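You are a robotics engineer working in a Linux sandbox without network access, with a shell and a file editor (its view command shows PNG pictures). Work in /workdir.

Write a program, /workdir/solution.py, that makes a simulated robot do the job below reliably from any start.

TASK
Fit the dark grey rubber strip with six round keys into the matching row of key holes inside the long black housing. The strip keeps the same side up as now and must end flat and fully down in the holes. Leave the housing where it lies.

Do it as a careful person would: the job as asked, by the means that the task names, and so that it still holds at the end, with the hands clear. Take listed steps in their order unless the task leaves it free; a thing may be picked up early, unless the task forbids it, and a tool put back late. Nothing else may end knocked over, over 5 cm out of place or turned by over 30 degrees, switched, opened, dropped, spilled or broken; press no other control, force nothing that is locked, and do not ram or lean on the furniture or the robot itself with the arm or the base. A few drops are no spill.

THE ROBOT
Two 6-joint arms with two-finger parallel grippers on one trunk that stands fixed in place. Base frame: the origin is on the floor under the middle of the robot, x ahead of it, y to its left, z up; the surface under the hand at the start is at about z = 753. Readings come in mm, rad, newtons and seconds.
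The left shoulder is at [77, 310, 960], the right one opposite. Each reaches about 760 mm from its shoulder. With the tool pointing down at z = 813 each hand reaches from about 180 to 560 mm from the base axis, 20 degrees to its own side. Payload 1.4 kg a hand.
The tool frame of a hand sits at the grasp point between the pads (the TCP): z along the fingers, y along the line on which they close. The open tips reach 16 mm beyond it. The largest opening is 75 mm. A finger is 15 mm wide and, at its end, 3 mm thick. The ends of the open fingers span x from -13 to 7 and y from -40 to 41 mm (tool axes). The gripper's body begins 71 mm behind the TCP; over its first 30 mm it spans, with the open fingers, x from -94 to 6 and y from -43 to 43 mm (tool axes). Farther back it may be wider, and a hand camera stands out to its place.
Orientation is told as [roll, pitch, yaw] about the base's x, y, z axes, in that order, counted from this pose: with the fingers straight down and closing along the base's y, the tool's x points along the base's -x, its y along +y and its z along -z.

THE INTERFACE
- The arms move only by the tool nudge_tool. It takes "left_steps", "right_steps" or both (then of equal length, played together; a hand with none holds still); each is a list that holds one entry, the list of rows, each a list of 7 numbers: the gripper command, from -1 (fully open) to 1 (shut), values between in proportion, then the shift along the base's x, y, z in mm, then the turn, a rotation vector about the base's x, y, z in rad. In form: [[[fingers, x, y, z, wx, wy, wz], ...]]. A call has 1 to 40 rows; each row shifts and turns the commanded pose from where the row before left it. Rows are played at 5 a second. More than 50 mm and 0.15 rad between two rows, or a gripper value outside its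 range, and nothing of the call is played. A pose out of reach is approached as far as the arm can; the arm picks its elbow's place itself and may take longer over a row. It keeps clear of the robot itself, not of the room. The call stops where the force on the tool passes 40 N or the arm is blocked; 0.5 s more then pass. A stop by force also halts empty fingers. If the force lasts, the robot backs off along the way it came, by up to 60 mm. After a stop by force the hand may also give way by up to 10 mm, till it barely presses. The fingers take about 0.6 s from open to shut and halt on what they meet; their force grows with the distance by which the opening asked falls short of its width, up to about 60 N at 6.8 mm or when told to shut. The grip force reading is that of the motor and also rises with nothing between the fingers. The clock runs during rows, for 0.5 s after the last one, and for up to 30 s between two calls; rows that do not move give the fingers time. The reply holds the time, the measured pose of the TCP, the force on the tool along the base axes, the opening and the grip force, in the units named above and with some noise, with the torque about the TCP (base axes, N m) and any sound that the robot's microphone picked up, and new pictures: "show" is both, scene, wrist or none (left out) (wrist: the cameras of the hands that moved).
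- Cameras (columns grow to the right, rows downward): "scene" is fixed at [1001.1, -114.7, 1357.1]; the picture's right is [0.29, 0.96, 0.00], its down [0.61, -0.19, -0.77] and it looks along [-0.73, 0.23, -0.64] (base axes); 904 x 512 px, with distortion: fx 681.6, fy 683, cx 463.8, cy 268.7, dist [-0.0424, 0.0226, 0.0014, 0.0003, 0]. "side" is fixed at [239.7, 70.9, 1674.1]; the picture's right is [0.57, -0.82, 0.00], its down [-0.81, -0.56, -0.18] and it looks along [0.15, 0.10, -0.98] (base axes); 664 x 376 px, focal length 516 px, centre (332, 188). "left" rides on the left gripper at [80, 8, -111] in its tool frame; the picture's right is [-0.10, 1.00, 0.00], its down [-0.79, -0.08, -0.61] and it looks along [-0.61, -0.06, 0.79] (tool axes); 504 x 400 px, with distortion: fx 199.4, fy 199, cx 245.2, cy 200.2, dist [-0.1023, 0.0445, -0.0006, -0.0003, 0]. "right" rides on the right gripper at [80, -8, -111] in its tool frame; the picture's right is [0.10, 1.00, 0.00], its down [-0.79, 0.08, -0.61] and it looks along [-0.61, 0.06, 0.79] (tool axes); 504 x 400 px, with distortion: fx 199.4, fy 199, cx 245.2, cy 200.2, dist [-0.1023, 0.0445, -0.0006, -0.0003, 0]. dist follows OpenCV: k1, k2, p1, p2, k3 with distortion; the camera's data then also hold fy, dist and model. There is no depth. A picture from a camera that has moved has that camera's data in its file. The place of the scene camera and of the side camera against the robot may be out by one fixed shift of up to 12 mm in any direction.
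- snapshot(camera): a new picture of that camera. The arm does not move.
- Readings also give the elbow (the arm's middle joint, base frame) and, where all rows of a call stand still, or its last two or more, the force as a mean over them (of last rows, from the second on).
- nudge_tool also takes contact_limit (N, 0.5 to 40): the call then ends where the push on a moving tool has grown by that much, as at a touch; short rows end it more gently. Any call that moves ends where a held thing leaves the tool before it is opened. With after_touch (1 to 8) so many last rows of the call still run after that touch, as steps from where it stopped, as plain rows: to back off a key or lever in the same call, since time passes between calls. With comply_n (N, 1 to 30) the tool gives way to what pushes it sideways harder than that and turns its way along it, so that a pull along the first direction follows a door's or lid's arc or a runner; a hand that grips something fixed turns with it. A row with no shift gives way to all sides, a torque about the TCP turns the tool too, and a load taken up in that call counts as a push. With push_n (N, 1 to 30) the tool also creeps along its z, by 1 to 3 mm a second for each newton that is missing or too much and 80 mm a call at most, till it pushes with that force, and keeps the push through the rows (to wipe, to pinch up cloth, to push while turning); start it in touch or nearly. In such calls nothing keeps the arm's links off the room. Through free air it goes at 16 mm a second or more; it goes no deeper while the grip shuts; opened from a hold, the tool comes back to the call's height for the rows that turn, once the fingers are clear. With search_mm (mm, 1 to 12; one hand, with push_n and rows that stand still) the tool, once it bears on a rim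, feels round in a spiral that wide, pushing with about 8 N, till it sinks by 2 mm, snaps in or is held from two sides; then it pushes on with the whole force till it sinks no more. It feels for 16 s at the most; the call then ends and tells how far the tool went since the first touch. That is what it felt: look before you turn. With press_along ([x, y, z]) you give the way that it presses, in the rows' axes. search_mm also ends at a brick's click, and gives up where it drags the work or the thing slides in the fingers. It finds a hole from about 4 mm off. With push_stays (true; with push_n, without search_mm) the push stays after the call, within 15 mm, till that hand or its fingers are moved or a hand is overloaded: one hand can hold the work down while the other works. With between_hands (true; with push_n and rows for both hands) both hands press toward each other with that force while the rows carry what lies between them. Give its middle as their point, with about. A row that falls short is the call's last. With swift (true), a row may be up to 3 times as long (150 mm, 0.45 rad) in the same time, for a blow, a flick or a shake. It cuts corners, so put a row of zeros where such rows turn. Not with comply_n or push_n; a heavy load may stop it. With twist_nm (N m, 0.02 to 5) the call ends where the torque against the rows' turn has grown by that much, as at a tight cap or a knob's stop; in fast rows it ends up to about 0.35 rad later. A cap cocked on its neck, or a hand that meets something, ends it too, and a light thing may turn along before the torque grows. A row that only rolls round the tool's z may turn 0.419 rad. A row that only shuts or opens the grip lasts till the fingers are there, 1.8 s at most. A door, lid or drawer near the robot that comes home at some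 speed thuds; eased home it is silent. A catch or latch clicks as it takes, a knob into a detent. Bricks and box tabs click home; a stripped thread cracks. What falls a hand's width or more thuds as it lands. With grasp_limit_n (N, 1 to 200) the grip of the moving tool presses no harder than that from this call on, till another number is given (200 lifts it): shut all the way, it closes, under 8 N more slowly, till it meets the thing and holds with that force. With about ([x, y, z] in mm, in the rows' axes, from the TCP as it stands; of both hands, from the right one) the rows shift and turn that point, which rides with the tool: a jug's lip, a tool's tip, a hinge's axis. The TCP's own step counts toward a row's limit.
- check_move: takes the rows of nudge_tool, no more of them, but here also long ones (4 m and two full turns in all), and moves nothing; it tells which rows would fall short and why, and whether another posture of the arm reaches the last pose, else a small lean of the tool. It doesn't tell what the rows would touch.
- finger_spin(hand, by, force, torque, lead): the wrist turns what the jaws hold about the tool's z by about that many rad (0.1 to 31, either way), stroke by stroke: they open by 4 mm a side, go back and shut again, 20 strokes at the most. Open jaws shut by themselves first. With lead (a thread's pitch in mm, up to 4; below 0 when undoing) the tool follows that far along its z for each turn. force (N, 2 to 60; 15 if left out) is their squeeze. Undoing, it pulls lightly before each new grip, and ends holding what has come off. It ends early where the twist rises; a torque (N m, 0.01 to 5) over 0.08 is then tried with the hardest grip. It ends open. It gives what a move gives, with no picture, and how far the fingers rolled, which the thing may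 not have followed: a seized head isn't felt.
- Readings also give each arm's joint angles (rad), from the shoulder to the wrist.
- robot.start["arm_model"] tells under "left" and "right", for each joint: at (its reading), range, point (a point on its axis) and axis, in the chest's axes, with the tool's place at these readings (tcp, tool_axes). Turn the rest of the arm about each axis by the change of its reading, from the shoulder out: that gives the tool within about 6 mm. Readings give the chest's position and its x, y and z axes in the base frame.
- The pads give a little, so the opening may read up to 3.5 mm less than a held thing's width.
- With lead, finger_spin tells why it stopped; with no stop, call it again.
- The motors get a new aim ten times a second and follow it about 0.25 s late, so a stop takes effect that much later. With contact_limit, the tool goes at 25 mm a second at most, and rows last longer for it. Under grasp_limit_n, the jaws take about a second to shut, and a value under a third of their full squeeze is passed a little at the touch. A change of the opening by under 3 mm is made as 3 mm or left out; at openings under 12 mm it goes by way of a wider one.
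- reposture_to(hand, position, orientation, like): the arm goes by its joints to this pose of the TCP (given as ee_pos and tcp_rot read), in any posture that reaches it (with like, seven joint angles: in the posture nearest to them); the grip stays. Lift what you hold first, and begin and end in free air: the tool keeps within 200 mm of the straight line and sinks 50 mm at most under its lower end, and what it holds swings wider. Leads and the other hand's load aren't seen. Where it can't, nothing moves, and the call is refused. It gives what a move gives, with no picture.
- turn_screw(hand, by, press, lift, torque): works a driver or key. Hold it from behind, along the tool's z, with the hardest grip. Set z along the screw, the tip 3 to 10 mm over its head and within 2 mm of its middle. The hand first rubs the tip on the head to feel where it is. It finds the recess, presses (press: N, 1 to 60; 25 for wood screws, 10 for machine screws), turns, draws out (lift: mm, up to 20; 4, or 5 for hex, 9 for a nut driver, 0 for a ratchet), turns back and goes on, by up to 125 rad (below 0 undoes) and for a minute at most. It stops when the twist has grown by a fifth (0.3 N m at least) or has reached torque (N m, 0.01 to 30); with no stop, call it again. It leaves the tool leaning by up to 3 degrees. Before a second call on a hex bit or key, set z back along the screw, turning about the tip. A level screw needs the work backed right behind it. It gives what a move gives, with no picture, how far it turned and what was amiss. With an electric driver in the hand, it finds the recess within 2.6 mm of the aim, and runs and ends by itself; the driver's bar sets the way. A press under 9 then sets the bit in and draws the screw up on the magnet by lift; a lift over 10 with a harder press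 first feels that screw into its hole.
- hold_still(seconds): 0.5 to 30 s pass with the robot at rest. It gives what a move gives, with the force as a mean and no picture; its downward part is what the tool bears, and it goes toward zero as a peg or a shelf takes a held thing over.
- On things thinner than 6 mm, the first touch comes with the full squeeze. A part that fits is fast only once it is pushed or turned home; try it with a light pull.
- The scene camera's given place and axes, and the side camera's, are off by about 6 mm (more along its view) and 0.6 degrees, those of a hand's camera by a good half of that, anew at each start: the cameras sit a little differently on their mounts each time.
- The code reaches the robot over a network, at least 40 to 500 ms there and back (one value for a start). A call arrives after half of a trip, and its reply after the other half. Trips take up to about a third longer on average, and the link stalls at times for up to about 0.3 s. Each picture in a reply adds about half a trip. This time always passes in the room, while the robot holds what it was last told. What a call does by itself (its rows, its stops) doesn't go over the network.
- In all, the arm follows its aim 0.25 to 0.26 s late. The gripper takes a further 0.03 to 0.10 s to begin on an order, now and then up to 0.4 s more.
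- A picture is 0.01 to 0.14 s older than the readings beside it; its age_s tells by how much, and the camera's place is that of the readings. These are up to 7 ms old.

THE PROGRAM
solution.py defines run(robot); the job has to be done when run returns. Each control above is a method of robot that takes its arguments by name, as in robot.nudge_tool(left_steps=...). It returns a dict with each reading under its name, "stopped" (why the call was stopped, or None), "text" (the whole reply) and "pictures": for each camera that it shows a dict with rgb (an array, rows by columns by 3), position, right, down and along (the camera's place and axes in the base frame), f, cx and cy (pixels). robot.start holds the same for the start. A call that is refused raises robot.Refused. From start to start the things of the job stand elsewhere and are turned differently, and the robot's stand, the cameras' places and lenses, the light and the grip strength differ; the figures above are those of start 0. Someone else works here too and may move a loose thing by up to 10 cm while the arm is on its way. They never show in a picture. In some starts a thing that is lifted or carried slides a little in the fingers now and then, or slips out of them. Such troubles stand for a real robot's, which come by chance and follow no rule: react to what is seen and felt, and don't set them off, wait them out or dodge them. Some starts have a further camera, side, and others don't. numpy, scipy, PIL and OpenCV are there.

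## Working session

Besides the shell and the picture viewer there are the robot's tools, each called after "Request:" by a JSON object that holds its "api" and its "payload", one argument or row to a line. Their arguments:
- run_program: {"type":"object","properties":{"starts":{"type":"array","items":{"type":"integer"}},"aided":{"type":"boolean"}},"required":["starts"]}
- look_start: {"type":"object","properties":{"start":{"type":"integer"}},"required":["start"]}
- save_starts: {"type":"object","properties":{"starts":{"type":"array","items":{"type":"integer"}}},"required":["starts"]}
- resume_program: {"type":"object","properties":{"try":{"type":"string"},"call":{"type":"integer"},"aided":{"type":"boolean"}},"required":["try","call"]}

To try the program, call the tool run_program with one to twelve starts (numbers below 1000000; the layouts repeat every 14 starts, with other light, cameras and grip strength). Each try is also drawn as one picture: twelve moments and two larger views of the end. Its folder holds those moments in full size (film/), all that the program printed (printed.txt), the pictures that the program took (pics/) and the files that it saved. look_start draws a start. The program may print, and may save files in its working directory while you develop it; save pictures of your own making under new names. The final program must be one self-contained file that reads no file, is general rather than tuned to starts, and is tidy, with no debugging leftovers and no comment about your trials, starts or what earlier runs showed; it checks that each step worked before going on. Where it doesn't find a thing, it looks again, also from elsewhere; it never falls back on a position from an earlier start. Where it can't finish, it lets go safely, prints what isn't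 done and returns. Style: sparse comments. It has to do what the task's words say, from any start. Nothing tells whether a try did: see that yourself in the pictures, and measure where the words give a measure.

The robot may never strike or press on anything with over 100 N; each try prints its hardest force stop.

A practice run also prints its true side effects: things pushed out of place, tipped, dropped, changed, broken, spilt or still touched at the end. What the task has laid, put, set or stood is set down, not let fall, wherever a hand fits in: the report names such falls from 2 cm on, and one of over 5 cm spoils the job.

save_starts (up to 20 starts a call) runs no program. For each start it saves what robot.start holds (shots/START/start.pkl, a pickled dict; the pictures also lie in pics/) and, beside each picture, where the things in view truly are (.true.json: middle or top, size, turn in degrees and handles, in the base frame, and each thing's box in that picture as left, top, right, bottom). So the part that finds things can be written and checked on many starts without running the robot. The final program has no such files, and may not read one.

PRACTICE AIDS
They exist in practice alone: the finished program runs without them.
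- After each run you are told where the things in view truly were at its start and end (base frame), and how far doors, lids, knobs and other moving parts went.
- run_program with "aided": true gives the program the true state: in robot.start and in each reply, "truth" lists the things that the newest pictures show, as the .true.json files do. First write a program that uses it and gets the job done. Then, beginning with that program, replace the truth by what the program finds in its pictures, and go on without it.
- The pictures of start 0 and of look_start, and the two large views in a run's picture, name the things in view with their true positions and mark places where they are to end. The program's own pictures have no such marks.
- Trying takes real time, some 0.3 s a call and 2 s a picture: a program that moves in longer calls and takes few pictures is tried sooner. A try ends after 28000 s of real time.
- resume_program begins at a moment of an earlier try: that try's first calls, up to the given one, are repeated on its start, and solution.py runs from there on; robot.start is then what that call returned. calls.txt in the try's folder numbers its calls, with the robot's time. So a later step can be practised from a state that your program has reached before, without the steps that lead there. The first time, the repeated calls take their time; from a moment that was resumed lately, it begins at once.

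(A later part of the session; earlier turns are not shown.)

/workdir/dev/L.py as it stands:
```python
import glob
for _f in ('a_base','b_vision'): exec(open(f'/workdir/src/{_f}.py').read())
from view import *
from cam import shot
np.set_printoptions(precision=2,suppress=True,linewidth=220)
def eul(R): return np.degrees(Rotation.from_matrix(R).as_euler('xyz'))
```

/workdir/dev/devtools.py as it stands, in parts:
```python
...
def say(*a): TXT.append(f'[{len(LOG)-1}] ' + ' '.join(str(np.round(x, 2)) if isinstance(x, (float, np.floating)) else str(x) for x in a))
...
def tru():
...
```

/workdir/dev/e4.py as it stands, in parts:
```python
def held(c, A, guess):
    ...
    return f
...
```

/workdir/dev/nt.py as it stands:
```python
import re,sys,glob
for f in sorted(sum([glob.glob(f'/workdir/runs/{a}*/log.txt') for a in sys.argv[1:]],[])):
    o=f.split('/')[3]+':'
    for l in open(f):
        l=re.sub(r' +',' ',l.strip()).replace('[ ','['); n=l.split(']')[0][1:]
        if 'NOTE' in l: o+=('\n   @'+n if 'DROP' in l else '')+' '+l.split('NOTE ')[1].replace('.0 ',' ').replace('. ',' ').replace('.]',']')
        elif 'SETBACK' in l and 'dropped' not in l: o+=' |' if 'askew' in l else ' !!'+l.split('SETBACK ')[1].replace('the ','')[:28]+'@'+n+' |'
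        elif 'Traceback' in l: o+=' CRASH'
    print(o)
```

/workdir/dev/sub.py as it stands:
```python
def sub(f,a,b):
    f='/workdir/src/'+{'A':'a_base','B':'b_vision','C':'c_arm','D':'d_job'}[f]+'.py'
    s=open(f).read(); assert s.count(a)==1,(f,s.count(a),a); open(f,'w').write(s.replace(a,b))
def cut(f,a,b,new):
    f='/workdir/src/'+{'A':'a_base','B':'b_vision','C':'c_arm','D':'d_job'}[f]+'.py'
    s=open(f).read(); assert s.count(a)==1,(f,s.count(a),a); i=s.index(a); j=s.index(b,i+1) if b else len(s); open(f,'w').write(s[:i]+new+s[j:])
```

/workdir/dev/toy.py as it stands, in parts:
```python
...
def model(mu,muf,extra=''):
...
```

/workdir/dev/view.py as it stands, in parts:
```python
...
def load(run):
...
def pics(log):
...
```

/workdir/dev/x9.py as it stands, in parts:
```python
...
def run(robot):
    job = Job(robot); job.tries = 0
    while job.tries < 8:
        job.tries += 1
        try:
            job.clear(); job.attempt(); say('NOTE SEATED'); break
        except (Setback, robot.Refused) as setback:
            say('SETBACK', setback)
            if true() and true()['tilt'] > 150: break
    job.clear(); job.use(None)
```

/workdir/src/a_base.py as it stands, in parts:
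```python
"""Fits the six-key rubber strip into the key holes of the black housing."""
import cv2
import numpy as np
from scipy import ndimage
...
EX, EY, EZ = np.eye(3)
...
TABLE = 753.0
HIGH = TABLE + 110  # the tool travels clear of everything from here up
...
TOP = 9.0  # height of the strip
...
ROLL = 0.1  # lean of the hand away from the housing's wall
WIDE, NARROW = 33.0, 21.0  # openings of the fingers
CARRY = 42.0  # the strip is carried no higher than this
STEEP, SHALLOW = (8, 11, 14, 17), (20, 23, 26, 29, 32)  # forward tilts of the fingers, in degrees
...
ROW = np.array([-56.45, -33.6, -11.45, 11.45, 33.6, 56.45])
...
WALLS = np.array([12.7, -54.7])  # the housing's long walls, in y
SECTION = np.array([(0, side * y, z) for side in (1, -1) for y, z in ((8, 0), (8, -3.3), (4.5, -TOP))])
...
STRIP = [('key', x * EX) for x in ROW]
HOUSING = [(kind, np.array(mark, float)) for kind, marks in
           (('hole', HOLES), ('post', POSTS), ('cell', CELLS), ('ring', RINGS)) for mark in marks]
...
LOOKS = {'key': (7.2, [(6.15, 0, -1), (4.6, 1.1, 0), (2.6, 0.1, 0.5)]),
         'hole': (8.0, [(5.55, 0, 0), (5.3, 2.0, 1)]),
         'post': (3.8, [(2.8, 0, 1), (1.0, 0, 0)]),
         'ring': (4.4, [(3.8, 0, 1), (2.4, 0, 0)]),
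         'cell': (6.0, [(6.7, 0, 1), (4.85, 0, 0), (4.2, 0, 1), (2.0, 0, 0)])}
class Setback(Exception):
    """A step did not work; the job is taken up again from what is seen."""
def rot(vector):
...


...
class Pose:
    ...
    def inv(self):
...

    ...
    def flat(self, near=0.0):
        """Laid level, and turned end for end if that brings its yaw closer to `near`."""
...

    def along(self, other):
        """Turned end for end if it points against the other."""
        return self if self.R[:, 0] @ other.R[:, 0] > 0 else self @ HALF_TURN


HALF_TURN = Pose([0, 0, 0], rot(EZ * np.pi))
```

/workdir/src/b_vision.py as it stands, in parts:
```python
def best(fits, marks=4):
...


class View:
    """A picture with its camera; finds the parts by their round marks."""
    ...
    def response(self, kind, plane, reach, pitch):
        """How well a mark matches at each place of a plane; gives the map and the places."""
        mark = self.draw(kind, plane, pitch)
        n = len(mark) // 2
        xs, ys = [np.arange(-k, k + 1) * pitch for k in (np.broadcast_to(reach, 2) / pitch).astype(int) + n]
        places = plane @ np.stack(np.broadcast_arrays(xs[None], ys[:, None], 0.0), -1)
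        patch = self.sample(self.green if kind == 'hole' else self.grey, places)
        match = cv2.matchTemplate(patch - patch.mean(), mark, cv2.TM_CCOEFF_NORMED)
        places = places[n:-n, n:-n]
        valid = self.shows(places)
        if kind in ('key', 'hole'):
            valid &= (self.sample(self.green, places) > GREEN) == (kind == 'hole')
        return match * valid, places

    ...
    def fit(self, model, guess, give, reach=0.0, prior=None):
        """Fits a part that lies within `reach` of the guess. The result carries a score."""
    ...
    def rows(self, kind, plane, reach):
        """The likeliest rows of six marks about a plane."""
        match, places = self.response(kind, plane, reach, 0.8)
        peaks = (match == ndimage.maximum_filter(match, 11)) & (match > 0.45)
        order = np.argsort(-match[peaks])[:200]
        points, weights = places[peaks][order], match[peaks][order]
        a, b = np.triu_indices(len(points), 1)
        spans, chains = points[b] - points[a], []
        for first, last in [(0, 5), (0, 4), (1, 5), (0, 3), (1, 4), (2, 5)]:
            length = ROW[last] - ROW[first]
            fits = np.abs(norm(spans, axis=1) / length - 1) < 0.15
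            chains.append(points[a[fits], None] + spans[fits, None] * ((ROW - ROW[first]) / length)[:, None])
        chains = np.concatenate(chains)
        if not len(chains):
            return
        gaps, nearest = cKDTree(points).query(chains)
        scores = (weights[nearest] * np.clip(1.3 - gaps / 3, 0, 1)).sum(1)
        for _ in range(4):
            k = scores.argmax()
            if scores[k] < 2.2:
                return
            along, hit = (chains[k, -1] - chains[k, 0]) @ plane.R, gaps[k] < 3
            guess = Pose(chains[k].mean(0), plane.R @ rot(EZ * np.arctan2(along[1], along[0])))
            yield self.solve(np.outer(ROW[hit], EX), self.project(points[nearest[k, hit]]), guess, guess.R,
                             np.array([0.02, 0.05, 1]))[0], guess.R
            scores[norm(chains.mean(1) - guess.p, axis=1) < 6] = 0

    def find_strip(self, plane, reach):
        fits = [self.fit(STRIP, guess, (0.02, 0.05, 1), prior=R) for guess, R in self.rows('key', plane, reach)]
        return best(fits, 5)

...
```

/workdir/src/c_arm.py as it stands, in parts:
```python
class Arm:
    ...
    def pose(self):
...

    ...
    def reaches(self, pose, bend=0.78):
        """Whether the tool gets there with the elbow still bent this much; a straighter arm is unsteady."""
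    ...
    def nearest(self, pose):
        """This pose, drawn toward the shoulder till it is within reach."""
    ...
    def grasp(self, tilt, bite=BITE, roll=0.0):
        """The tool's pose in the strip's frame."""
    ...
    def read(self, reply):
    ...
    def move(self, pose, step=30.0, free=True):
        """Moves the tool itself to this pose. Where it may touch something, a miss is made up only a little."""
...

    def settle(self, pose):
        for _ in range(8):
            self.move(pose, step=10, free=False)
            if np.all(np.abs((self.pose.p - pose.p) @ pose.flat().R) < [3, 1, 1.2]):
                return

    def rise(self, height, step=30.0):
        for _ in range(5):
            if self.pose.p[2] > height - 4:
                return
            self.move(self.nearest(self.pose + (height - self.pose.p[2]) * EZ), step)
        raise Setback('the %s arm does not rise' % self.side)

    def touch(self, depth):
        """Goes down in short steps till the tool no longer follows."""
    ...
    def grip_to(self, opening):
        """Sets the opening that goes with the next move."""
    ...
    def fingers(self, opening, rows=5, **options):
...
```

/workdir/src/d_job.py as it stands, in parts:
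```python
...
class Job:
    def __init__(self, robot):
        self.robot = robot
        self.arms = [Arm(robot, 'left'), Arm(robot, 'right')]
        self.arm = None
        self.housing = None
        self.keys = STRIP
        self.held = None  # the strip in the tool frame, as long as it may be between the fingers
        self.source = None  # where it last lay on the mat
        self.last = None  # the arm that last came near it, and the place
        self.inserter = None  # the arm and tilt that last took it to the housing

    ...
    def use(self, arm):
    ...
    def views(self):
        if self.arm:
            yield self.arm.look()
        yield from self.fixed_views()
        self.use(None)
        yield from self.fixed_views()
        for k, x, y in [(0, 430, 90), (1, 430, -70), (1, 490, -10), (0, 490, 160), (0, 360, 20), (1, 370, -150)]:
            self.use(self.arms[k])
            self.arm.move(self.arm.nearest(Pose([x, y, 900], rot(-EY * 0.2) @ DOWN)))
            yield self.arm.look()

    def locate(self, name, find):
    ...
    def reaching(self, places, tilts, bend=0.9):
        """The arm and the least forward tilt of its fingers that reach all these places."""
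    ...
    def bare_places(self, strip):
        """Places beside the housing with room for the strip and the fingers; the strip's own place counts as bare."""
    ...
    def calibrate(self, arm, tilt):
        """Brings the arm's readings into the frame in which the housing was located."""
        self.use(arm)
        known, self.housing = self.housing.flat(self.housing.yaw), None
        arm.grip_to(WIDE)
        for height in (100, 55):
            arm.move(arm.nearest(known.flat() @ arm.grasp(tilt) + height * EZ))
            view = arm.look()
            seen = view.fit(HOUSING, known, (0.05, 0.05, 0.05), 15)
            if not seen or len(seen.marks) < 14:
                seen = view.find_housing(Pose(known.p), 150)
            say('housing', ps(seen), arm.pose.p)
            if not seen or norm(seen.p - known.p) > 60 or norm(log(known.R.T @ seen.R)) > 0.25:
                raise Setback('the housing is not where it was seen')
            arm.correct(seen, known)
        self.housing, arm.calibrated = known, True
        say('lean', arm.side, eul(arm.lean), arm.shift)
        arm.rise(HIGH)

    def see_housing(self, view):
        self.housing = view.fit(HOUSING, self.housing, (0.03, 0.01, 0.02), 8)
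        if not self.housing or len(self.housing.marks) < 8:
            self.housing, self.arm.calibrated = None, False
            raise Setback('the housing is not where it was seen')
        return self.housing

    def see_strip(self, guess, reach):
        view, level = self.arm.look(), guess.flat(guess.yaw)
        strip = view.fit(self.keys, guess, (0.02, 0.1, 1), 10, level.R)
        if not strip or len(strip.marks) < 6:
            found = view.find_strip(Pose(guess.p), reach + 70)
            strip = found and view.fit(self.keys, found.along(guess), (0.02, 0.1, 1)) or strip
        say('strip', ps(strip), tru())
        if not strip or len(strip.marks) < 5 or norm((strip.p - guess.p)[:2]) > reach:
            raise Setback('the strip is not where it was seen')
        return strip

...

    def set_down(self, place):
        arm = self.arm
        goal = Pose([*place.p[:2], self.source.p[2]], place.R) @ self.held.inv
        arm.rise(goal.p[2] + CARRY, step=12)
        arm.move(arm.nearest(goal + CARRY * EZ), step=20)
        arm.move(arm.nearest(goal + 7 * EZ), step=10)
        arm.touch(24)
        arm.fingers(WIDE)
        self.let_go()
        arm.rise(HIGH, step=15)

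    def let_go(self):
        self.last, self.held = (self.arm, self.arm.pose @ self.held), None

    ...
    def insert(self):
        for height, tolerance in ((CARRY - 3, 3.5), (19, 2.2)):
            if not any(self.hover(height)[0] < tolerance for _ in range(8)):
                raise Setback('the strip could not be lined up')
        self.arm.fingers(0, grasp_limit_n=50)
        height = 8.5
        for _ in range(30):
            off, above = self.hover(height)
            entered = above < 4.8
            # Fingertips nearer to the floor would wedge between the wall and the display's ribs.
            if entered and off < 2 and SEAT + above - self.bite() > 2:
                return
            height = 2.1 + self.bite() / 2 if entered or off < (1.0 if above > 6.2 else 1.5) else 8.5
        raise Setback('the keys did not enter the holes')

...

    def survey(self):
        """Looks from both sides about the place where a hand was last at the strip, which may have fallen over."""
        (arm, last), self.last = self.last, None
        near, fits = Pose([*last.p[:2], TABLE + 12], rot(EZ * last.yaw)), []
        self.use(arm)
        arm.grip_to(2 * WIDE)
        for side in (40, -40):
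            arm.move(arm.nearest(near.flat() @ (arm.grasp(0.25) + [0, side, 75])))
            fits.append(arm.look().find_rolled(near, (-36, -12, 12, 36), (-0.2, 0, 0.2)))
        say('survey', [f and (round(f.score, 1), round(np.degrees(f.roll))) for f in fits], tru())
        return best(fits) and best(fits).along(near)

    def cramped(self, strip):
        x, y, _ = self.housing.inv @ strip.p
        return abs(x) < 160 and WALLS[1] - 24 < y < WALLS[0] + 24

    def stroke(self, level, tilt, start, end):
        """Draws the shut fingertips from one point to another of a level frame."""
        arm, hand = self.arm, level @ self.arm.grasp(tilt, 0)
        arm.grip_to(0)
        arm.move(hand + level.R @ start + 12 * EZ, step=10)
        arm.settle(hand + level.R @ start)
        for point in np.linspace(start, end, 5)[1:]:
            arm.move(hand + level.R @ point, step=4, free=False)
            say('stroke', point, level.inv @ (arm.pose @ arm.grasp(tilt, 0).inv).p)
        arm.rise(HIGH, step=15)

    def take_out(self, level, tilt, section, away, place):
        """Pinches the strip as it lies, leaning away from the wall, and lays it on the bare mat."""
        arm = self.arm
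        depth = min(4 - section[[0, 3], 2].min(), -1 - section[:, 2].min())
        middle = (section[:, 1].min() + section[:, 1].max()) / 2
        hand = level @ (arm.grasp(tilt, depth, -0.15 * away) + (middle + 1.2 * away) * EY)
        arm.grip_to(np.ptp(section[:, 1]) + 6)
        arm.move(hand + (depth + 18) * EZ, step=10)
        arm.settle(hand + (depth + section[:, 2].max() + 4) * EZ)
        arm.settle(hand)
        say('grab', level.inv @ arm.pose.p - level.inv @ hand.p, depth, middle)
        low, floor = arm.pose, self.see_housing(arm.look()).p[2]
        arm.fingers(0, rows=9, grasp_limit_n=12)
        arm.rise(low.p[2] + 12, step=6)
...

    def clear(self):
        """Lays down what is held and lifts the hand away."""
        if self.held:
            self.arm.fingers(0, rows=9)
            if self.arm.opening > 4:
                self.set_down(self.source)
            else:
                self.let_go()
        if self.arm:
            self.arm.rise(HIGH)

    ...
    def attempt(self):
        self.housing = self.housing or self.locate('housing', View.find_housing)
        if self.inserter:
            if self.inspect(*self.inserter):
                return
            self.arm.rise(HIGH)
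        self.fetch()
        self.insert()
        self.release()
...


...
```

```bash
cd /workdir/dev; cat > g8.py <<'E'
from sub import *
cut('A',"    def along(self","HALF_TURN =","\n")
sub('A',"HALF_TURN = Pose([0, 0, 0], rot(EZ * np.pi))\n","HALF_TURN = Pose([0, 0, 0], rot(EZ * np.pi))\nFLIP = Pose([0, 0, -TOP], rot(EX * np.pi))  # from the strip's top to the feet of its keys, and back\n")
sub('A',"         'hole':","         'foot': (7.2, [(12.0, 0, 0), (4.7, 3.0, -1), (4.4, 0, 0.7)]),\n         'hole':")
sub('B',"kind in ('key', 'hole')","kind in ('key', 'foot', 'hole')")
sub('B',"""        points, weights = places""","""        order = order[np.argsort(places[peaks][order] @ plane.R[:, 0])]
        points, weights = places""")
sub('B',"The likeliest rows of six marks about a plane.","The likeliest rows of six marks about a plane, each pointing the plane's way.")
cut('B',"    def find_strip(",None,'''    def find_strip(self, plane, reach, model=STRIP):
        return best([self.fit(model, guess, (0.02, 0.05, 1), prior=R) for guess, R in self.rows(model[0][0], plane, reach)], 5)

    def find_fallen(self, model, level, sideways, turns):
        """The strip near a level pose, whichever way up it lies."""
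        planes = [level @ Pose(y * EY, rot(EZ * turn) @ rot(EX * roll))
                  for y in sideways for turn in turns for roll in (-1, -0.5, 0, 0.5, 1)]
        planes = [plane for plane in planes if (plane.inv @ self.pose.p)[2] > 30]
        top = best(self.find_strip(plane, (100, 25), model) for plane in planes)
        feet = best(self.find_strip(plane, (100, 25), [('foot', mark) for _, mark in model])
                    for plane in planes if abs(plane.roll) < 0.7)
        if feet:
            feet.p, feet.R = feet @ FLIP.p, feet.R @ FLIP.R
        return best([top, feet])

    def find_housing(self, plane, reach, former=None):
        """By its holes, or by its other marks where it was before."""
        fits = [self.fit(HOUSING, guess @ end, (0.05, 0.05, 1), prior=R @ end.R)
                for guess, R in self.rows('hole', plane, reach) for end in (Pose([0, 0, 0]), HALF_TURN)]
        return best([*fits, former and self.fit(HOUSING, former, (0.05, 0.05, 0.05), 15)], 11)
''')
E
python g8.py; cat > g9.py <<'E'
from L import *
import time,sys
def sc(v,g,kind):
    m=[(kind,x*EX) for x in ROW]
    f=best(v.find_strip(g@Pose([0,0,0],rot(EX*r)),(100,25),m) for r in (-1,-.5,0,.5,1) if (kind=='key' or abs(r)<.7) and ((g@Pose([0,0,0],rot(EX*r))).inv@v.pose.p)[2]>30)
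    return f.score if f else 0
sets={'flip':[], 'tilt':[], 'up':[]}
for name,f in (('flip','/tmp/flipped.pkl'),('tilt','/tmp/tilted.pkl')):
    n={}
    for run,i,cam,p,s,h in pickle.load(open(f,'rb')):
        if cam in('side','scene') or name=='tilt' and s['tilt']>100: continue
        v=View(p); g=Pose(np.array(s['centre'],float)+[0,0,4],rot(EZ*np.radians(s['yaw']))).flat(); eye=g.inv@v.pose.p
        if eye[2]<140 or abs(eye[1])>70: continue
        n[run]=n.get(run,0)+1
        if n[run]<=(3 if name=='flip' else 1): sets[name].append((v,g))
for k in range(60,72):
    L=load(f'031_start{k}')
    for i,c,p in pics(L):
        s={t['name']:t for t in L[i][2].get('truth') or []}.get('silicone key strip')
        if c in('left','right') and s and s['tilt']==0:
            v=View(p); g=Pose(np.array(s['centre'],float)+[0,0,4],rot(EZ*np.radians(s['yaw']))).flat(); eye=g.inv@v.pose.p
            if eye[2]>140 and abs(eye[1])<30: sets['up'].append((v,g)); break
for name in sets: print(name,'key ',' '.join('%.1f'%sc(v,g,'key') for v,g in sets[name]))
for look in [(7.2,[(12,0,0),(4.7,3,-1),(4.4,0,.7)]),(7.2,[(12,0,0),(5,4,-1),(4.4,0,1.5)]),(7.2,[(12,0,0),(4.8,2,-1),(4.4,0,1)]),(6.2,[(12,0,0),(4.7,4,-1),(4.4,0,.7)])]:
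    LOOKS['foot']=look; print(look)
    for name in sets: print(name,'foot',' '.join('%.1f'%sc(v,g,'foot') for v,g in sets[name]))
E
python g9.py
```

```text
flip key  0.0 0.0 0.0 0.0 0.0 0.0 0.0 0.0 0.0 0.0
tilt key  5.4 4.9 0.0 5.6 0.0 5.6 5.3 5.5 5.6 5.3 5.5
up key  0.0 5.7 5.8 5.8 5.6 5.8 5.8 5.8 5.7 5.5 5.9 5.9
(7.2, [(12, 0, 0), (4.7, 3, -1), (4.4, 0, 0.7)])
flip foot 0.0 4.2 5.3 5.0 5.2 4.9 4.3 0.0 0.0 0.0
tilt foot 0.0 0.0 3.3 0.0 0.0 0.0 0.0 0.0 0.0 0.0 0.0
up foot 0.0 0.0 0.0 0.0 0.0 0.0 0.0 0.0 0.0 4.3 0.0 0.0
(7.2, [(12, 0, 0), (5, 4, -1), (4.4, 0, 1.5)])
flip foot 0.0 4.0 5.1 4.5 4.7 4.6 3.8 0.0 0.0 0.0
tilt foot 0.0 0.0 0.0 0.0 0.0 3.2 4.2 4.0 0.0 0.0 0.0
up foot 0.0 0.0 0.0 0.0 0.0 0.0 0.0 0.0 0.0 4.2 0.0 0.0
(7.2, [(12, 0, 0), (4.8, 2, -1), (4.4, 0, 1)])
flip foot 0.0 4.0 5.0 4.6 4.7 4.6 3.8 0.0 0.0 0.0
tilt foot 0.0 0.0 0.0 0.0 0.0 0.0 3.5 3.4 0.0 0.0 0.0
up foot 0.0 0.0 3.3 0.0 0.0 3.3 0.0 3.4 0.0 4.4 0.0 4.0
(6.2, [(12, 0, 0), (4.7, 4, -1), (4.4, 0, 0.7)])
flip foot 0.0 4.5 5.5 5.3 5.4 5.1 4.6 0.0 0.0 0.0
tilt foot 0.0 0.0 4.3 0.0 0.0 0.0 3.6 3.5 0.0 0.0 3.6
up foot 0.0 0.0 3.3 3.5 0.0 0.0 3.3 3.4 0.0 4.4 0.0 0.0
```

```bash
cd /workdir/dev; python - <<'E'
s=open('g9.py').read()
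i=s.index("for name in sets: print(name,'key ")
s=s[:i]+'''
for v,g in sets['flip'][-3:]:
  for look in [(7.2,[(12,0,0),(4.7,3,-1),(4.4,0,.7)]),(5.5,[(12,0,0),(4.7,4,-1),(4.4,0,.7)]),(5.5,[(12,0,0),(4.7,2,-1),(4.4,0,.5)]),(6.2,[(12,0,0),(4.7,3,-1),(4.4,0,.2)])]:
    LOOKS['foot']=look; o=[]
    for r in (-.5,0,.5):
        m,pl=v.response('foot',g@Pose([0,0,0],rot(EX*r)),(80,20),.5)
        o.append(np.sort(m[m==ndimage.maximum_filter(m,21)])[::-1][:6].round(2).tolist())
    print([ (round(x[0],2),round(x[5],2)) for x in o])
'''
exec(s)
E
```

```text
[(0.63, 0.53), (0.58, 0.38), (0.6, 0.46)]
[(0.75, 0.63), (0.65, 0.5), (0.73, 0.62)]
[(0.75, 0.62), (0.66, 0.46), (0.66, 0.58)]
[(0.75, 0.63), (0.7, 0.45), (0.72, 0.48)]
[(0.63, 0.55), (0.58, 0.41), (0.66, 0.53)]
[(0.78, 0.63), (0.7, 0.52), (0.77, 0.65)]
[(0.79, 0.64), (0.68, 0.5), (0.73, 0.67)]
[(0.76, 0.62), (0.76, 0.39), (0.8, 0.54)]
[(0.59, 0.45), (0.65, 0.44), (0.73, 0.54)]
[(0.63, 0.6), (0.77, 0.59), (0.8, 0.66)]
[(0.69, 0.56), (0.8, 0.61), (0.81, 0.65)]
[(0.69, 0.46), (0.86, 0.58), (0.88, 0.61)]
```

```bash
cd /workdir/dev; python - <<'E'
s=open('g9.py').read()
i=s.index("for name in sets: print(name,'key ")
exec(s[:i]+'''
for look in [(5.6,[(12,0,0),(4.7,3.5,-1),(4.4,0,.7)])]:
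    LOOKS['foot']=look
    for name in sets: print(name,'foot',' '.join('%.1f'%sc(v,g,'foot') for v,g in sets[name]))
''')
E
cat > g10.py <<'E'
from sub import *
sub('A',"(7.2, [(12.0, 0, 0), (4.7, 3.0, -1)","(5.6, [(12.0, 0, 0), (4.7, 3.5, -1)")
cut('C',"    def settle(","    def rise(",'''    def settle(self, pose):
        """Comes down to a pose as closely as it can, without pressing on what is in the way."""
        for n in range(6):
            self.move(pose, step=10, free=False)
            miss = (self.pose.p - pose.p) @ pose.flat().R
            if np.all(np.abs(miss) < [3, 1, 1.2]) or n and miss[2] > 3.5:
                return

''')
sub('D',"        self.housing = None\n        self.keys","        self.housing, self.located = None, False\n        self.keys")
sub('D',"known, self.housing = self.housing.flat(self.housing.yaw), None","known, self.located = self.housing.flat(self.housing.yaw), False")
cut('D',"            view = arm.look()\n            seen = view.fit(HOUSING","            say('housing'","            seen = arm.look().find_housing(Pose(known.p), 150, known)\n")
sub('D',"self.housing, arm.calibrated = known, True","self.housing, self.located, arm.calibrated = known, True, True")
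cut('D',"    def see_housing(","    def see_strip(",'''    def see_housing(self, view):
        housing = best([view.fit(HOUSING, self.housing, (0.03, 0.01, 0.02), 8)], 8)
        if not housing:
            self.located = self.arm.calibrated = False
            raise Setback('the housing is not where it was seen')
        self.housing = housing
        return housing

''')
sub('D',"""            found = view.find_strip(Pose(guess.p), reach + 70)
            strip = found and view.fit(self.keys, found.along(guess), (0.02, 0.1, 1)) or strip""","""            found = view.find_strip(level, reach + 70)
            strip = found and view.fit(self.keys, found, (0.02, 0.1, 1)) or strip""")
sub('D',"""        self.housing = self.housing or self.locate('housing', View.find_housing)
""","""        if not self.located:
            self.housing, self.located = self.locate('housing', partial(View.find_housing, former=self.housing)), True
""")
sub('A',"import cv2\n","from functools import partial\n\nimport cv2\n")
sub('D',"for height, tolerance in ((CARRY - 3, 3.5), (19, 2.2)):","for height, tolerance in ((CARRY - 3, 8.5), (19, 2.4)):")
cut('D',"    def survey(","    def clear(",'''    def survey(self):
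        """Looks from both sides about the place where a hand was last at the strip, which may have fallen over."""
        (arm, last), self.last = self.last, None
        near, fits = Pose([*last.p[:2], TABLE + 12], last.flat().R), []
        self.use(arm)
        arm.grip_to(2 * WIDE)
        for side in (40, -40):
            arm.move(arm.nearest(near @ (arm.grasp(0.25) + [0, side, 75])))
            fits.append(arm.look().find_fallen(self.keys, near, (-36, -12, 12, 36), (-0.2, 0, 0.2)))
        say('survey', [f and (round(f.score, 1), round(np.degrees(f.roll))) for f in fits], tru())
        return best(fits)

    def cramped(self, strip, room=24):
        x, y, _ = self.housing.inv @ strip.p
        return abs(x) < 160 and WALLS[1] - room < y < WALLS[0] + room

    def away(self, level):
        """Which way along the frame's y leads away from the nearest wall, and how far off that wall is."""
        distance = min((self.housing.inv @ level.p)[1] - WALLS, key=abs)
        return np.sign(distance * self.housing.R[:, 1] @ level.R[:, 1]), abs(distance)

    def stroke(self, level, tilt, start, end):
        """Draws the shut fingertips from one point of a level frame to another."""
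        arm, hand = self.arm, self.arm.grasp(tilt, 0)
        arm.fingers(0, rows=9)
        arm.move(level @ (hand + start) + 12 * EZ, step=10)
        arm.settle(level @ (hand + start))
        for point in np.linspace(start, end, 5)[1:]:
            arm.move(level @ (hand + point), step=4, free=False)
            say('stroke', point, level.inv @ (arm.pose @ hand.inv).p)

    def grab(self, level, tilt, section, away):
        """Pinches the strip as it lies, leaning away from the wall."""
        arm, (_, left, bottom), (_, right, top) = self.arm, section.min(0), section.max(0)
        depth = min(4 - section[[0, 3], 2].min(), -1 - bottom)
        hand = level @ (arm.grasp(tilt, depth, -0.12 * away) + ((left + right) / 2 + 1.2 * away) * EY)
        arm.grip_to(right - left + 6)
        arm.move(hand + (depth + 18) * EZ, step=10)
        arm.settle(hand + (depth + top + 4) * EZ)
        arm.settle(hand)
        say('grab', level.inv @ arm.pose.p - level.inv @ hand.p, depth)
        self.held = arm.pose.inv @ level
        arm.fingers(0, rows=9, grasp_limit_n=12)
        say('NOTE opening', arm.opening)
        if not 5 < arm.opening < right - left + 1.5:
            arm.fingers(right - left + 5)
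            self.let_go()
            raise Setback('the fingers did not get the strip alone')

    def turn_over(self, edgewise):
        """Stands the strip, held by a key, on its edge and pushes it over."""
        arm = self.arm
        self.lower(edgewise @ self.held.inv + 3 * EZ)
        arm.fingers(12.5)
        self.let_go()
        for _ in range(2):
            arm.move(arm.pose + 10 * edgewise.R[:, 2] * [1, 1, 0] / np.sin(TURN) - 2.5 * EZ, step=4, free=False)
            say('push', arm.pose.p, tru())
        arm.move(arm.pose + 20 * edgewise.R[:, 2], step=8)

    def free_place(self, strip, arm, tilt, flipped):
        """Where to lay the strip, leaning toward the housing if it is to be turned over."""
        for place in self.bare_places(strip):
            lean = place @ Pose([0, 0, 0], rot(EX * TURN * self.away(place)[0] * flipped))
            if not self.cramped(place, 58 if flipped else 30) and arm.reaches(lean @ arm.grasp(tilt), 0.7):
                self.source = place
                return lean
        raise Setback('there is no room to lay the strip down')

    def rescue(self, strip):
        """One step toward a strip that stands on its keys with room around it."""
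        reach = self.reaching([strip.flat()], STEEP[2:] + SHALLOW)
        if not reach:
            raise Setback('the strip is out of reach')
        arm, tilt = reach
        self.last = arm, strip
        flipped, cramped = strip.R[2, 2] < 0, self.cramped(strip)
        place = (flipped or cramped) and self.free_place(strip, arm, tilt, flipped)
        if not arm.calibrated:
            self.calibrate(arm, tilt)
        self.use(arm)
        arm.grip_to(2 * WIDE)
        for height in (75, 35):
            arm.move(arm.nearest(strip.flat() @ arm.grasp(tilt) + height * EZ + 25 * strip.R[:, 2] * [1, 1, 0]))
            view = arm.look()
            strip = view.find_fallen(self.keys, strip.flat(), (-8, 8), [0])
            if not strip or flipped != (strip.R[2, 2] < 0):
                raise Setback('the strip is not where it was seen')
        say('NOTE rescue', np.degrees(strip.roll).round(), (self.housing.inv @ strip.p).round())
        if cramped:
            self.see_housing(view)
        if flipped:
            strip = strip @ FLIP @ Pose([-13.5, 0, 0])
        level = strip.flat()
        section = level.inv @ strip @ (SECTION * [1, 0.6 if flipped else 1, 1])
        away, distance = self.away(level)
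        facing = strip.R[:, 2] @ level.R[:, 1]
        if flipped:
            self.grab(level, tilt, section, away)
            self.turn_over(place)
        elif not cramped:
            self.stroke(level, tilt, [0, 12 * np.sign(facing), -1.5], [0, -15 * np.sign(facing), 4.5])
        elif distance + (away * section[:, 1]).min() < (9 if away * facing < -0.3 else 5.5):
            say('NOTE poke', distance + (away * section[:, 1]).min(), away * facing)
            edge = section[0 if away > 0 else 3]
            self.stroke(level, tilt, edge + [0, -6 * away, 4], [0, edge[1] + 9 * away, -4.5])
        else:
            self.grab(level, tilt, section, away)
            self.set_down(place)

''')
cut('D',"    def set_down(","    def let_go(",'''    def lower(self, goal):
        arm = self.arm
        arm.rise(goal.p[2] + CARRY, step=12)
        arm.move(arm.nearest(goal + CARRY * EZ), step=20)
        arm.move(arm.nearest(goal + 7 * EZ), step=10)
        arm.touch(24)

    def set_down(self, place):
        self.lower(Pose([*place.p[:2], self.source.p[2]], place.R) @ self.held.inv)
        self.arm.fingers(WIDE)
        self.let_go()
        self.arm.rise(HIGH, step=15)

''')
sub('D',"""        if self.arm:
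            self.arm.rise(HIGH)
""","""        if self.arm:
            self.arm.rise(HIGH, step=15)
""")
sub('A',"WIDE, NARROW","TURN = 0.65  # lean of the hand for turning the strip over\nWIDE, NARROW")
E
python g10.py; sed -i "s/            if true() and true()\['tilt'\] > 150: break//" x9.py; cd ..; dev/mk.sh src/d_job.py dev/x9.py
```

```text
flip foot 0.0 4.6 5.5 5.4 5.5 5.2 4.7 0.0 0.0 4.2
tilt foot 0.0 0.0 0.0 0.0 0.0 3.5 4.3 3.5 0.0 3.5 4.4
up foot 0.0 4.1 4.3 3.5 0.0 4.2 0.0 4.4 0.0 4.7 0.0 4.1
```

Request:
{"api": "run_program", "payload": {
  "starts": [60,63,67,69,71,64],
  "aided": true
}}

```text
start 60: the program ran to its end; ended at 840 s after 378 calls; force stops 0; side effects: none; picture: runs/033_start60/film.png
truly, at the start (base frame, mm): silicone key strip middle [462.0, 70.0, 757.0], turned 150.0 degrees; key holes top [414.0, -43.0, 755.0], turned -14.0 degrees; inspection stamp middle [350.0, 185.0, 792.0], turned 0.0 degrees; ink pad middle [485.0, 192.0, 761.0], turned -90.0 degrees; panel housing middle [409.0, -63.0, 768.0], turned -14.0 degrees; lot card middle [316.0, -250.0, 761.0], turned -90.0 degrees; key strip tray middle [440.0, -250.0, 771.0], turned -92.0 degrees; tester mains plug middle [645.0, 238.0, 819.0], turned 0.0 degrees; circuit board middle [364.0, -407.0, 793.0], turned -135.0 degrees; green tested bin middle [650.0, 20.0, 783.0], turned -91.0 degrees; circuit board middle [411.0, -396.0, 765.0], turned -149.0 degrees; circuit board middle [379.0, -399.0, 766.0], turned -105.0 degrees; circuit board middle [423.0, -404.0, 784.0], turned -115.0 degrees; circuit board middle [366.0, -426.0, 783.0], turned -93.0 degrees; circuit board middle [446.0, -401.0, 772.0], turned 94.0 degrees; circuit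 board middle [651.0, 20.0, 762.0], turned -3.0 degrees
truly, at the end (base frame, mm): silicone key strip middle [414.0, -44.0, 763.0], turned 166.0 degrees; key holes top [415.0, -43.0, 755.0], turned -14.0 degrees; circuit board middle [364.0, -407.0, 793.0], turned -135.0 degrees; circuit board middle [366.0, -426.0, 783.0], turned -93.0 degrees; circuit board middle [379.0, -399.0, 766.0], turned -105.0 degrees; circuit board middle [393.0, -449.0, 774.0], turned -126.0 degrees; circuit board middle [423.0, -404.0, 784.0], turned -115.0 degrees; circuit board middle [411.0, -396.0, 765.0], turned -149.0 degrees; circuit board middle [402.0, -473.0, 776.0], turned -39.0 degrees; circuit board middle [428.0, -469.0, 774.0], turned -139.0 degrees; lot card middle [316.0, -250.0, 761.0], turned -90.0 degrees; circuit board middle [446.0, -401.0, 772.0], turned 94.0 degrees; inspection stamp middle [350.0, 185.0, 792.0], turned 0.0 degrees; circuit board middle [451.0, -475.0, 776.0], turned -115.0 degrees; circuit board middle [478.0, -476.0, 777.0], turned -142.0 degrees; key strip tray middle [440.0, -250.0, 771.0], turned -92.0 degrees
truly, parts that move: tester lid turns from 0 (shut) to 100 (open) degrees: -0 at the start, -0 to -0 on the way, -0 at the end

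start 63: the program ran to its end; ended at 381 s after 248 calls; force stops 0; side effects: keys is still touched; picture: runs/033_start63/film.png
truly, at the start (base frame, mm): silicone key strip middle [477.0, -11.0, 757.0], turned -142.0 degrees; key holes top [420.0, -88.0, 755.0], turned 0.0 degrees; inspection stamp middle [350.0, 135.0, 792.0], turned 0.0 degrees; lot card middle [316.0, -300.0, 761.0], turned -90.0 degrees; ink pad middle [485.0, 142.0, 761.0], turned -90.0 degrees; key strip tray middle [440.0, -300.0, 771.0], turned -92.0 degrees; panel housing middle [420.0, -109.0, 768.0], turned 0.0 degrees; circuit board middle [364.0, -457.0, 793.0], turned -135.0 degrees; circuit board middle [411.0, -446.0, 765.0], turned -149.0 degrees; circuit board middle [379.0, -449.0, 766.0], turned -105.0 degrees; circuit board middle [423.0, -454.0, 784.0], turned -115.0 degrees; circuit board middle [366.0, -476.0, 783.0], turned -93.0 degrees; circuit board middle [446.0, -451.0, 772.0], turned 94.0 degrees; circuit board middle [393.0, -499.0, 774.0], turned -126.0 degrees; circuit board middle [499.0, -446.0, 771.0], turned -84.0 degrees; tester mains plug middle [645.0, 188.0, 819.0], turned 0.0 degrees
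truly, at the end (base frame, mm): silicone key strip middle [272.0, -431.0, 962.0], turned -177.0 degrees; key holes top [419.0, -90.0, 755.0], turned 1.0 degrees; circuit board middle [364.0, -457.0, 793.0], turned -135.0 degrees; circuit board middle [366.0, -476.0, 783.0], turned -93.0 degrees; circuit board middle [379.0, -449.0, 766.0], turned -105.0 degrees; lot card middle [316.0, -300.0, 761.0], turned -90.0 degrees; circuit board middle [423.0, -454.0, 784.0], turned -115.0 degrees; circuit board middle [411.0, -446.0, 765.0], turned -149.0 degrees; circuit board middle [393.0, -499.0, 774.0], turned -126.0 degrees; circuit board middle [402.0, -523.0, 776.0], turned -39.0 degrees; circuit board middle [446.0, -451.0, 772.0], turned 94.0 degrees; circuit board middle [428.0, -519.0, 774.0], turned -139.0 degrees; circuit board middle [451.0, -525.0, 776.0], turned -115.0 degrees; key strip tray middle [440.0, -300.0, 771.0], turned -92.0 degrees; circuit board middle [478.0, -526.0, 777.0], turned -142.0 degrees; circuit board middle [499.0, -446.0, 771.0], turned -84.0 degrees
truly, parts that move: tester lid turns from 0 (shut) to 100 (open) degrees: -0 at the start, -0 to -0 on the way, -0 at the end

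start 67: the program ran to its end; ended at 242 s after 159 calls; force stops 0; side effects: keys is still touched; picture: runs/033_start67/film.png
truly, at the start (base frame, mm): silicone key strip middle [343.0, 102.0, 757.0], turned 25.0 degrees; key holes top [420.0, 12.0, 755.0], turned 0.0 degrees; inspection stamp middle [350.0, 235.0, 792.0], turned 0.0 degrees; ink pad middle [485.0, 242.0, 761.0], turned -90.0 degrees; lot card middle [316.0, -200.0, 761.0], turned -90.0 degrees; panel housing middle [420.0, -9.0, 768.0], turned 0.0 degrees; key strip tray middle [440.0, -200.0, 771.0], turned -92.0 degrees; tester mains plug middle [645.0, 288.0, 819.0], turned 0.0 degrees; circuit board middle [364.0, -357.0, 793.0], turned -135.0 degrees; green tested bin middle [650.0, 70.0, 783.0], turned -91.0 degrees; circuit board middle [379.0, -349.0, 766.0], turned -105.0 degrees; circuit board middle [411.0, -346.0, 765.0], turned -149.0 degrees; circuit board middle [366.0, -376.0, 783.0], turned -93.0 degrees; circuit board middle [651.0, 70.0, 762.0], turned -3.0 degrees; circuit board middle [423.0, -354.0, 784.0], turned -115.0 degrees; circuit board middle [446.0, -351.0, 772.0], turned 94.0 degrees
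truly, at the end (base frame, mm): silicone key strip middle [436.0, 84.0, 759.0], turned -1.0 degrees; key holes top [420.0, 12.0, 755.0], turned 0.0 degrees; panel housing middle [420.0, -10.0, 768.0], turned 0.0 degrees; ink pad middle [485.0, 242.0, 761.0], turned -90.0 degrees; inspection stamp middle [350.0, 235.0, 792.0], turned 0.0 degrees; circuit board middle [364.0, -357.0, 793.0], turned -135.0 degrees; circuit board middle [366.0, -376.0, 783.0], turned -93.0 degrees; green tested bin middle [650.0, 70.0, 783.0], turned -91.0 degrees; circuit board middle [651.0, 70.0, 762.0], turned -3.0 degrees; circuit board middle [393.0, -399.0, 774.0], turned -126.0 degrees; circuit board middle [379.0, -349.0, 766.0], turned -105.0 degrees; circuit board middle [402.0, -423.0, 776.0], turned -39.0 degrees; circuit board middle [423.0, -354.0, 784.0], turned -115.0 degrees; red reject bin middle [650.0, -55.0, 783.0], turned -89.0 degrees; circuit board middle [428.0, -419.0, 774.0], turned -139.0 degrees; circuit board middle [411.0, -346.0, 765.0], turned -149.0 degrees
CRASH

start 69: the program ran to its end; ended at 139 s after 85 calls; force stops 0; side effects: none; picture: runs/033_start69/film.png
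truly, at the start (base frame, mm): silicone key strip middle [329.0, 129.0, 757.0], turned 134.0 degrees; key holes top [405.0, -16.0, 755.0], turned -177.0 degrees; inspection stamp middle [350.0, 235.0, 792.0], turned 0.0 degrees; panel housing middle [404.0, 5.0, 768.0], turned -177.0 degrees; lot card middle [316.0, -200.0, 761.0], turned -90.0 degrees; ink pad middle [485.0, 242.0, 761.0], turned -90.0 degrees; key strip tray middle [440.0, -200.0, 771.0], turned -92.0 degrees; circuit board middle [364.0, -357.0, 793.0], turned -135.0 degrees; tester mains plug middle [645.0, 288.0, 819.0], turned 0.0 degrees; circuit board middle [380.0, -349.0, 766.0], turned -105.0 degrees; circuit board middle [411.0, -346.0, 765.0], turned -149.0 degrees; circuit board middle [366.0, -376.0, 783.0], turned -93.0 degrees; circuit board middle [423.0, -354.0, 784.0], turned -115.0 degrees; circuit board middle [446.0, -351.0, 772.0], turned 94.0 degrees; circuit board middle [393.0, -399.0, 774.0], turned -126.0 degrees; green tested bin middle [650.0, 70.0, 783.0], turned -91.0 degrees
truly, at the end (base frame, mm): silicone key strip middle [421.0, -92.0, 757.0], turned -178.0 degrees; key holes top [405.0, -16.0, 755.0], turned -177.0 degrees; panel housing middle [404.0, 5.0, 768.0], turned -177.0 degrees; key strip tray middle [440.0, -200.0, 771.0], turned -92.0 degrees; lot card middle [316.0, -200.0, 761.0], turned -90.0 degrees; circuit board middle [364.0, -357.0, 793.0], turned -135.0 degrees; circuit board middle [366.0, -376.0, 783.0], turned -93.0 degrees; circuit board middle [393.0, -399.0, 774.0], turned -126.0 degrees; red reject bin middle [650.0, -55.0, 783.0], turned -89.0 degrees; circuit board middle [380.0, -349.0, 766.0], turned -105.0 degrees; circuit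 board middle [649.0, -55.0, 762.0], turned 3.0 degrees; circuit board middle [402.0, -423.0, 776.0], turned -39.0 degrees; circuit board middle [423.0, -354.0, 784.0], turned -115.0 degrees; circuit board middle [428.0, -419.0, 774.0], turned -139.0 degrees; circuit board middle [411.0, -346.0, 765.0], turned -149.0 degrees; circuit board middle [446.0, -351.0, 772.0], turned 94.0 degrees
CRASH

start 71: the program ran to its end; ended at 224 s after 147 calls; force stops 0; side effects: keys is still touched; picture: runs/033_start71/film.png
truly, at the start (base frame, mm): silicone key strip middle [423.0, 28.0, 757.0], turned 18.0 degrees; key holes top [435.0, -105.0, 755.0], turned 167.0 degrees; inspection stamp middle [400.0, 185.0, 792.0], turned 0.0 degrees; lot card middle [366.0, -250.0, 761.0], turned -90.0 degrees; key strip tray middle [490.0, -250.0, 771.0], turned -92.0 degrees; panel housing middle [440.0, -84.0, 768.0], turned 167.0 degrees; circuit board middle [414.0, -407.0, 793.0], turned -135.0 degrees; ink pad middle [535.0, 192.0, 761.0], turned -90.0 degrees; circuit board middle [416.0, -426.0, 783.0], turned -93.0 degrees; circuit board middle [429.0, -399.0, 766.0], turned -105.0 degrees; circuit board middle [461.0, -396.0, 765.0], turned -149.0 degrees; circuit board middle [473.0, -404.0, 784.0], turned -115.0 degrees; circuit board middle [496.0, -401.0, 772.0], turned 94.0 degrees; circuit board middle [443.0, -449.0, 774.0], turned -126.0 degrees; circuit board middle [549.0, -396.0, 771.0], turned -84.0 degrees; circuit board middle [478.0, -469.0, 774.0], turned -139.0 degrees
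truly, at the end (base frame, mm): silicone key strip middle [474.0, 13.0, 760.0], turned -12.0 degrees; key holes top [435.0, -105.0, 755.0], turned 167.0 degrees; panel housing middle [440.0, -84.0, 768.0], turned 167.0 degrees; inspection stamp middle [400.0, 185.0, 792.0], turned 0.0 degrees; ink pad middle [535.0, 192.0, 761.0], turned -90.0 degrees; green tested bin middle [700.0, 20.0, 783.0], turned -91.0 degrees; circuit board middle [701.0, 20.0, 762.0], turned -3.0 degrees; key strip tray middle [490.0, -250.0, 771.0], turned -92.0 degrees; red reject bin middle [700.0, -105.0, 783.0], turned -89.0 degrees; circuit board middle [699.0, -106.0, 762.0], turned 3.0 degrees; lot card middle [366.0, -250.0, 761.0], turned -90.0 degrees; tester mains cord middle [775.0, 27.0, 766.0]; tester mains plug middle [695.0, 238.0, 819.0], turned 0.0 degrees; circuit board middle [496.0, -401.0, 772.0], turned 94.0 degrees; circuit board middle [461.0, -396.0, 765.0], turned -149.0 degrees; supply mains plug middle [795.0, 238.0, 819.0], turned 0.0 degrees
CRASH

start 64: the program ran to its end; ended at 901 s after 491 calls; force stops 0; side effects: none; picture: runs/033_start64/film.png
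truly, at the start (base frame, mm): silicone key strip middle [471.0, 68.0, 757.0], turned 28.0 degrees; key holes top [433.0, -50.0, 755.0], turned 9.0 degrees; inspection stamp middle [400.0, 185.0, 792.0], turned 0.0 degrees; lot card middle [366.0, -250.0, 761.0], turned -90.0 degrees; panel housing middle [436.0, -71.0, 768.0], turned 9.0 degrees; key strip tray middle [490.0, -250.0, 771.0], turned -92.0 degrees; ink pad middle [535.0, 192.0, 761.0], turned -90.0 degrees; circuit board middle [414.0, -407.0, 793.0], turned -135.0 degrees; circuit board middle [461.0, -396.0, 765.0], turned -149.0 degrees; circuit board middle [429.0, -399.0, 766.0], turned -105.0 degrees; circuit board middle [473.0, -404.0, 784.0], turned -115.0 degrees; circuit board middle [416.0, -426.0, 783.0], turned -93.0 degrees; circuit board middle [496.0, -401.0, 772.0], turned 94.0 degrees; circuit board middle [443.0, -449.0, 774.0], turned -126.0 degrees; circuit board middle [549.0, -396.0, 771.0], turned -84.0 degrees; tester mains plug middle [695.0, 238.0, 819.0], turned 0.0 degrees
truly, at the end (base frame, mm): silicone key strip middle [425.0, -20.0, 757.0], turned 15.0 degrees; key holes top [433.0, -51.0, 755.0], turned 9.0 degrees; circuit board middle [414.0, -407.0, 793.0], turned -135.0 degrees; circuit board middle [416.0, -426.0, 783.0], turned -93.0 degrees; circuit board middle [429.0, -399.0, 766.0], turned -105.0 degrees; circuit board middle [443.0, -449.0, 774.0], turned -126.0 degrees; circuit board middle [461.0, -396.0, 765.0], turned -149.0 degrees; lot card middle [366.0, -250.0, 761.0], turned -90.0 degrees; circuit board middle [473.0, -404.0, 784.0], turned -115.0 degrees; circuit board middle [478.0, -469.0, 774.0], turned -139.0 degrees; inspection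 stamp middle [400.0, 185.0, 792.0], turned 0.0 degrees; circuit board middle [496.0, -401.0, 772.0], turned 94.0 degrees; circuit board middle [501.0, -475.0, 776.0], turned -115.0 degrees; circuit board middle [528.0, -476.0, 777.0], turned -142.0 degrees; key strip tray middle [490.0, -250.0, 771.0], turned -92.0 degrees; circuit board middle [549.0, -396.0, 771.0], turned -84.0 degrees
```

```bash
cd /workdir; ls; ls runs 2>/dev/null | tail -5; wc -l src/*.py; python dev/nt.py 033 | cut -c1-220 | head -150
```

```text
dev
pics
runs
shots
solution.py
src
start0
033_start63
033_start64
033_start67
033_start69
033_start71
   93 src/a_base.py
  161 src/b_vision.py
  174 src/c_arm.py
  495 src/d_job.py
  923 total
033_start60:
   @54 DROP 0.97 [10 23 3] t18 y-2 rescue -29 [9 23 0] poke 3.4 0.48 -> [9 28 4] t58 y-1 | rescue -57 [11 34 0] opening 10.1 -> [-2 43 2] t0 y7 |
   @168 DROP 1.24 [0 -2 9] t32 y0 rescue -29 [-0 -1 5] poke 6.46 -0.48 -> [0 -1 8] t26 y0 | rescue -29 [-0 0 5] poke 4.72 -0.48 -> [-1 -1 10] t9 y0 | rescue -29 [-2 2 5] poke 4.62 -0.48 -> [-1 -1 10] t7 y0 | rescue -29 [
033_start63:
   @41 DROP 0.93 [15 29 4] t58 y5 rescue -57 [16 31 -1] opening 2.3 -> [17 28 4] t50 y6 !!fingers did not get strip al@65 | rescue -57 [17 34 -0] opening 7.2 -> [3 35 93] t86 y3 | !!strip was not found@127 | !!strip was 
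033_start64: !!strip is not where it was se@28 | !!right arm was stopped@113 | !!right arm was stopped@151 | rescue 0 [-2 35 0] opening 15.3 -> [0 52 2] t0 y-1 | !!strip does not lie right in @232 |
   @278 DROP 0.83 [-1 21 4] t58 y-1 rescue -57 [-0 24 -0] poke 2.27 0.84 -> [-1 21 4] t58 y0 | rescue -57 [-1 24 0] poke 2.27 0.84 -> [-1 21 4] t61 y0 | rescue -57 [-1 27 -0] poke 2.64 0.84 -> [-1 21 4] t58 y0 | rescue -
033_start67:
   @46 DROP 0.53 [-54 63 2] t0 y18
   @89 DROP 0.99 [-18 32 2] t180 y4 rescue -180 [-18 33 -10] opening 12.0 -> [-18 32 2] t180 y4 !!fingers did not get strip al@113 | rescue 180 [-19 35 -9] opening 7.8 -> [16 72 4] t164 y-1 CRASH SEATED'); break
033_start69:
   @48 DROP 0.7 [27 -105 2] t180 y-22 rescue -180 [24 -107 -9] opening 7.7 -> [-12 77 2] t180 y-1 CRASH SEATED'); break
033_start71: !!strip is not where it was se@13 |
   @102 DROP 0.67 [9 -80 2] t180 y0 rescue 180 [9 -81 -9] opening 7.8 -> [-11 -124 5] t160 y1 CRASH SEATED'); break
```

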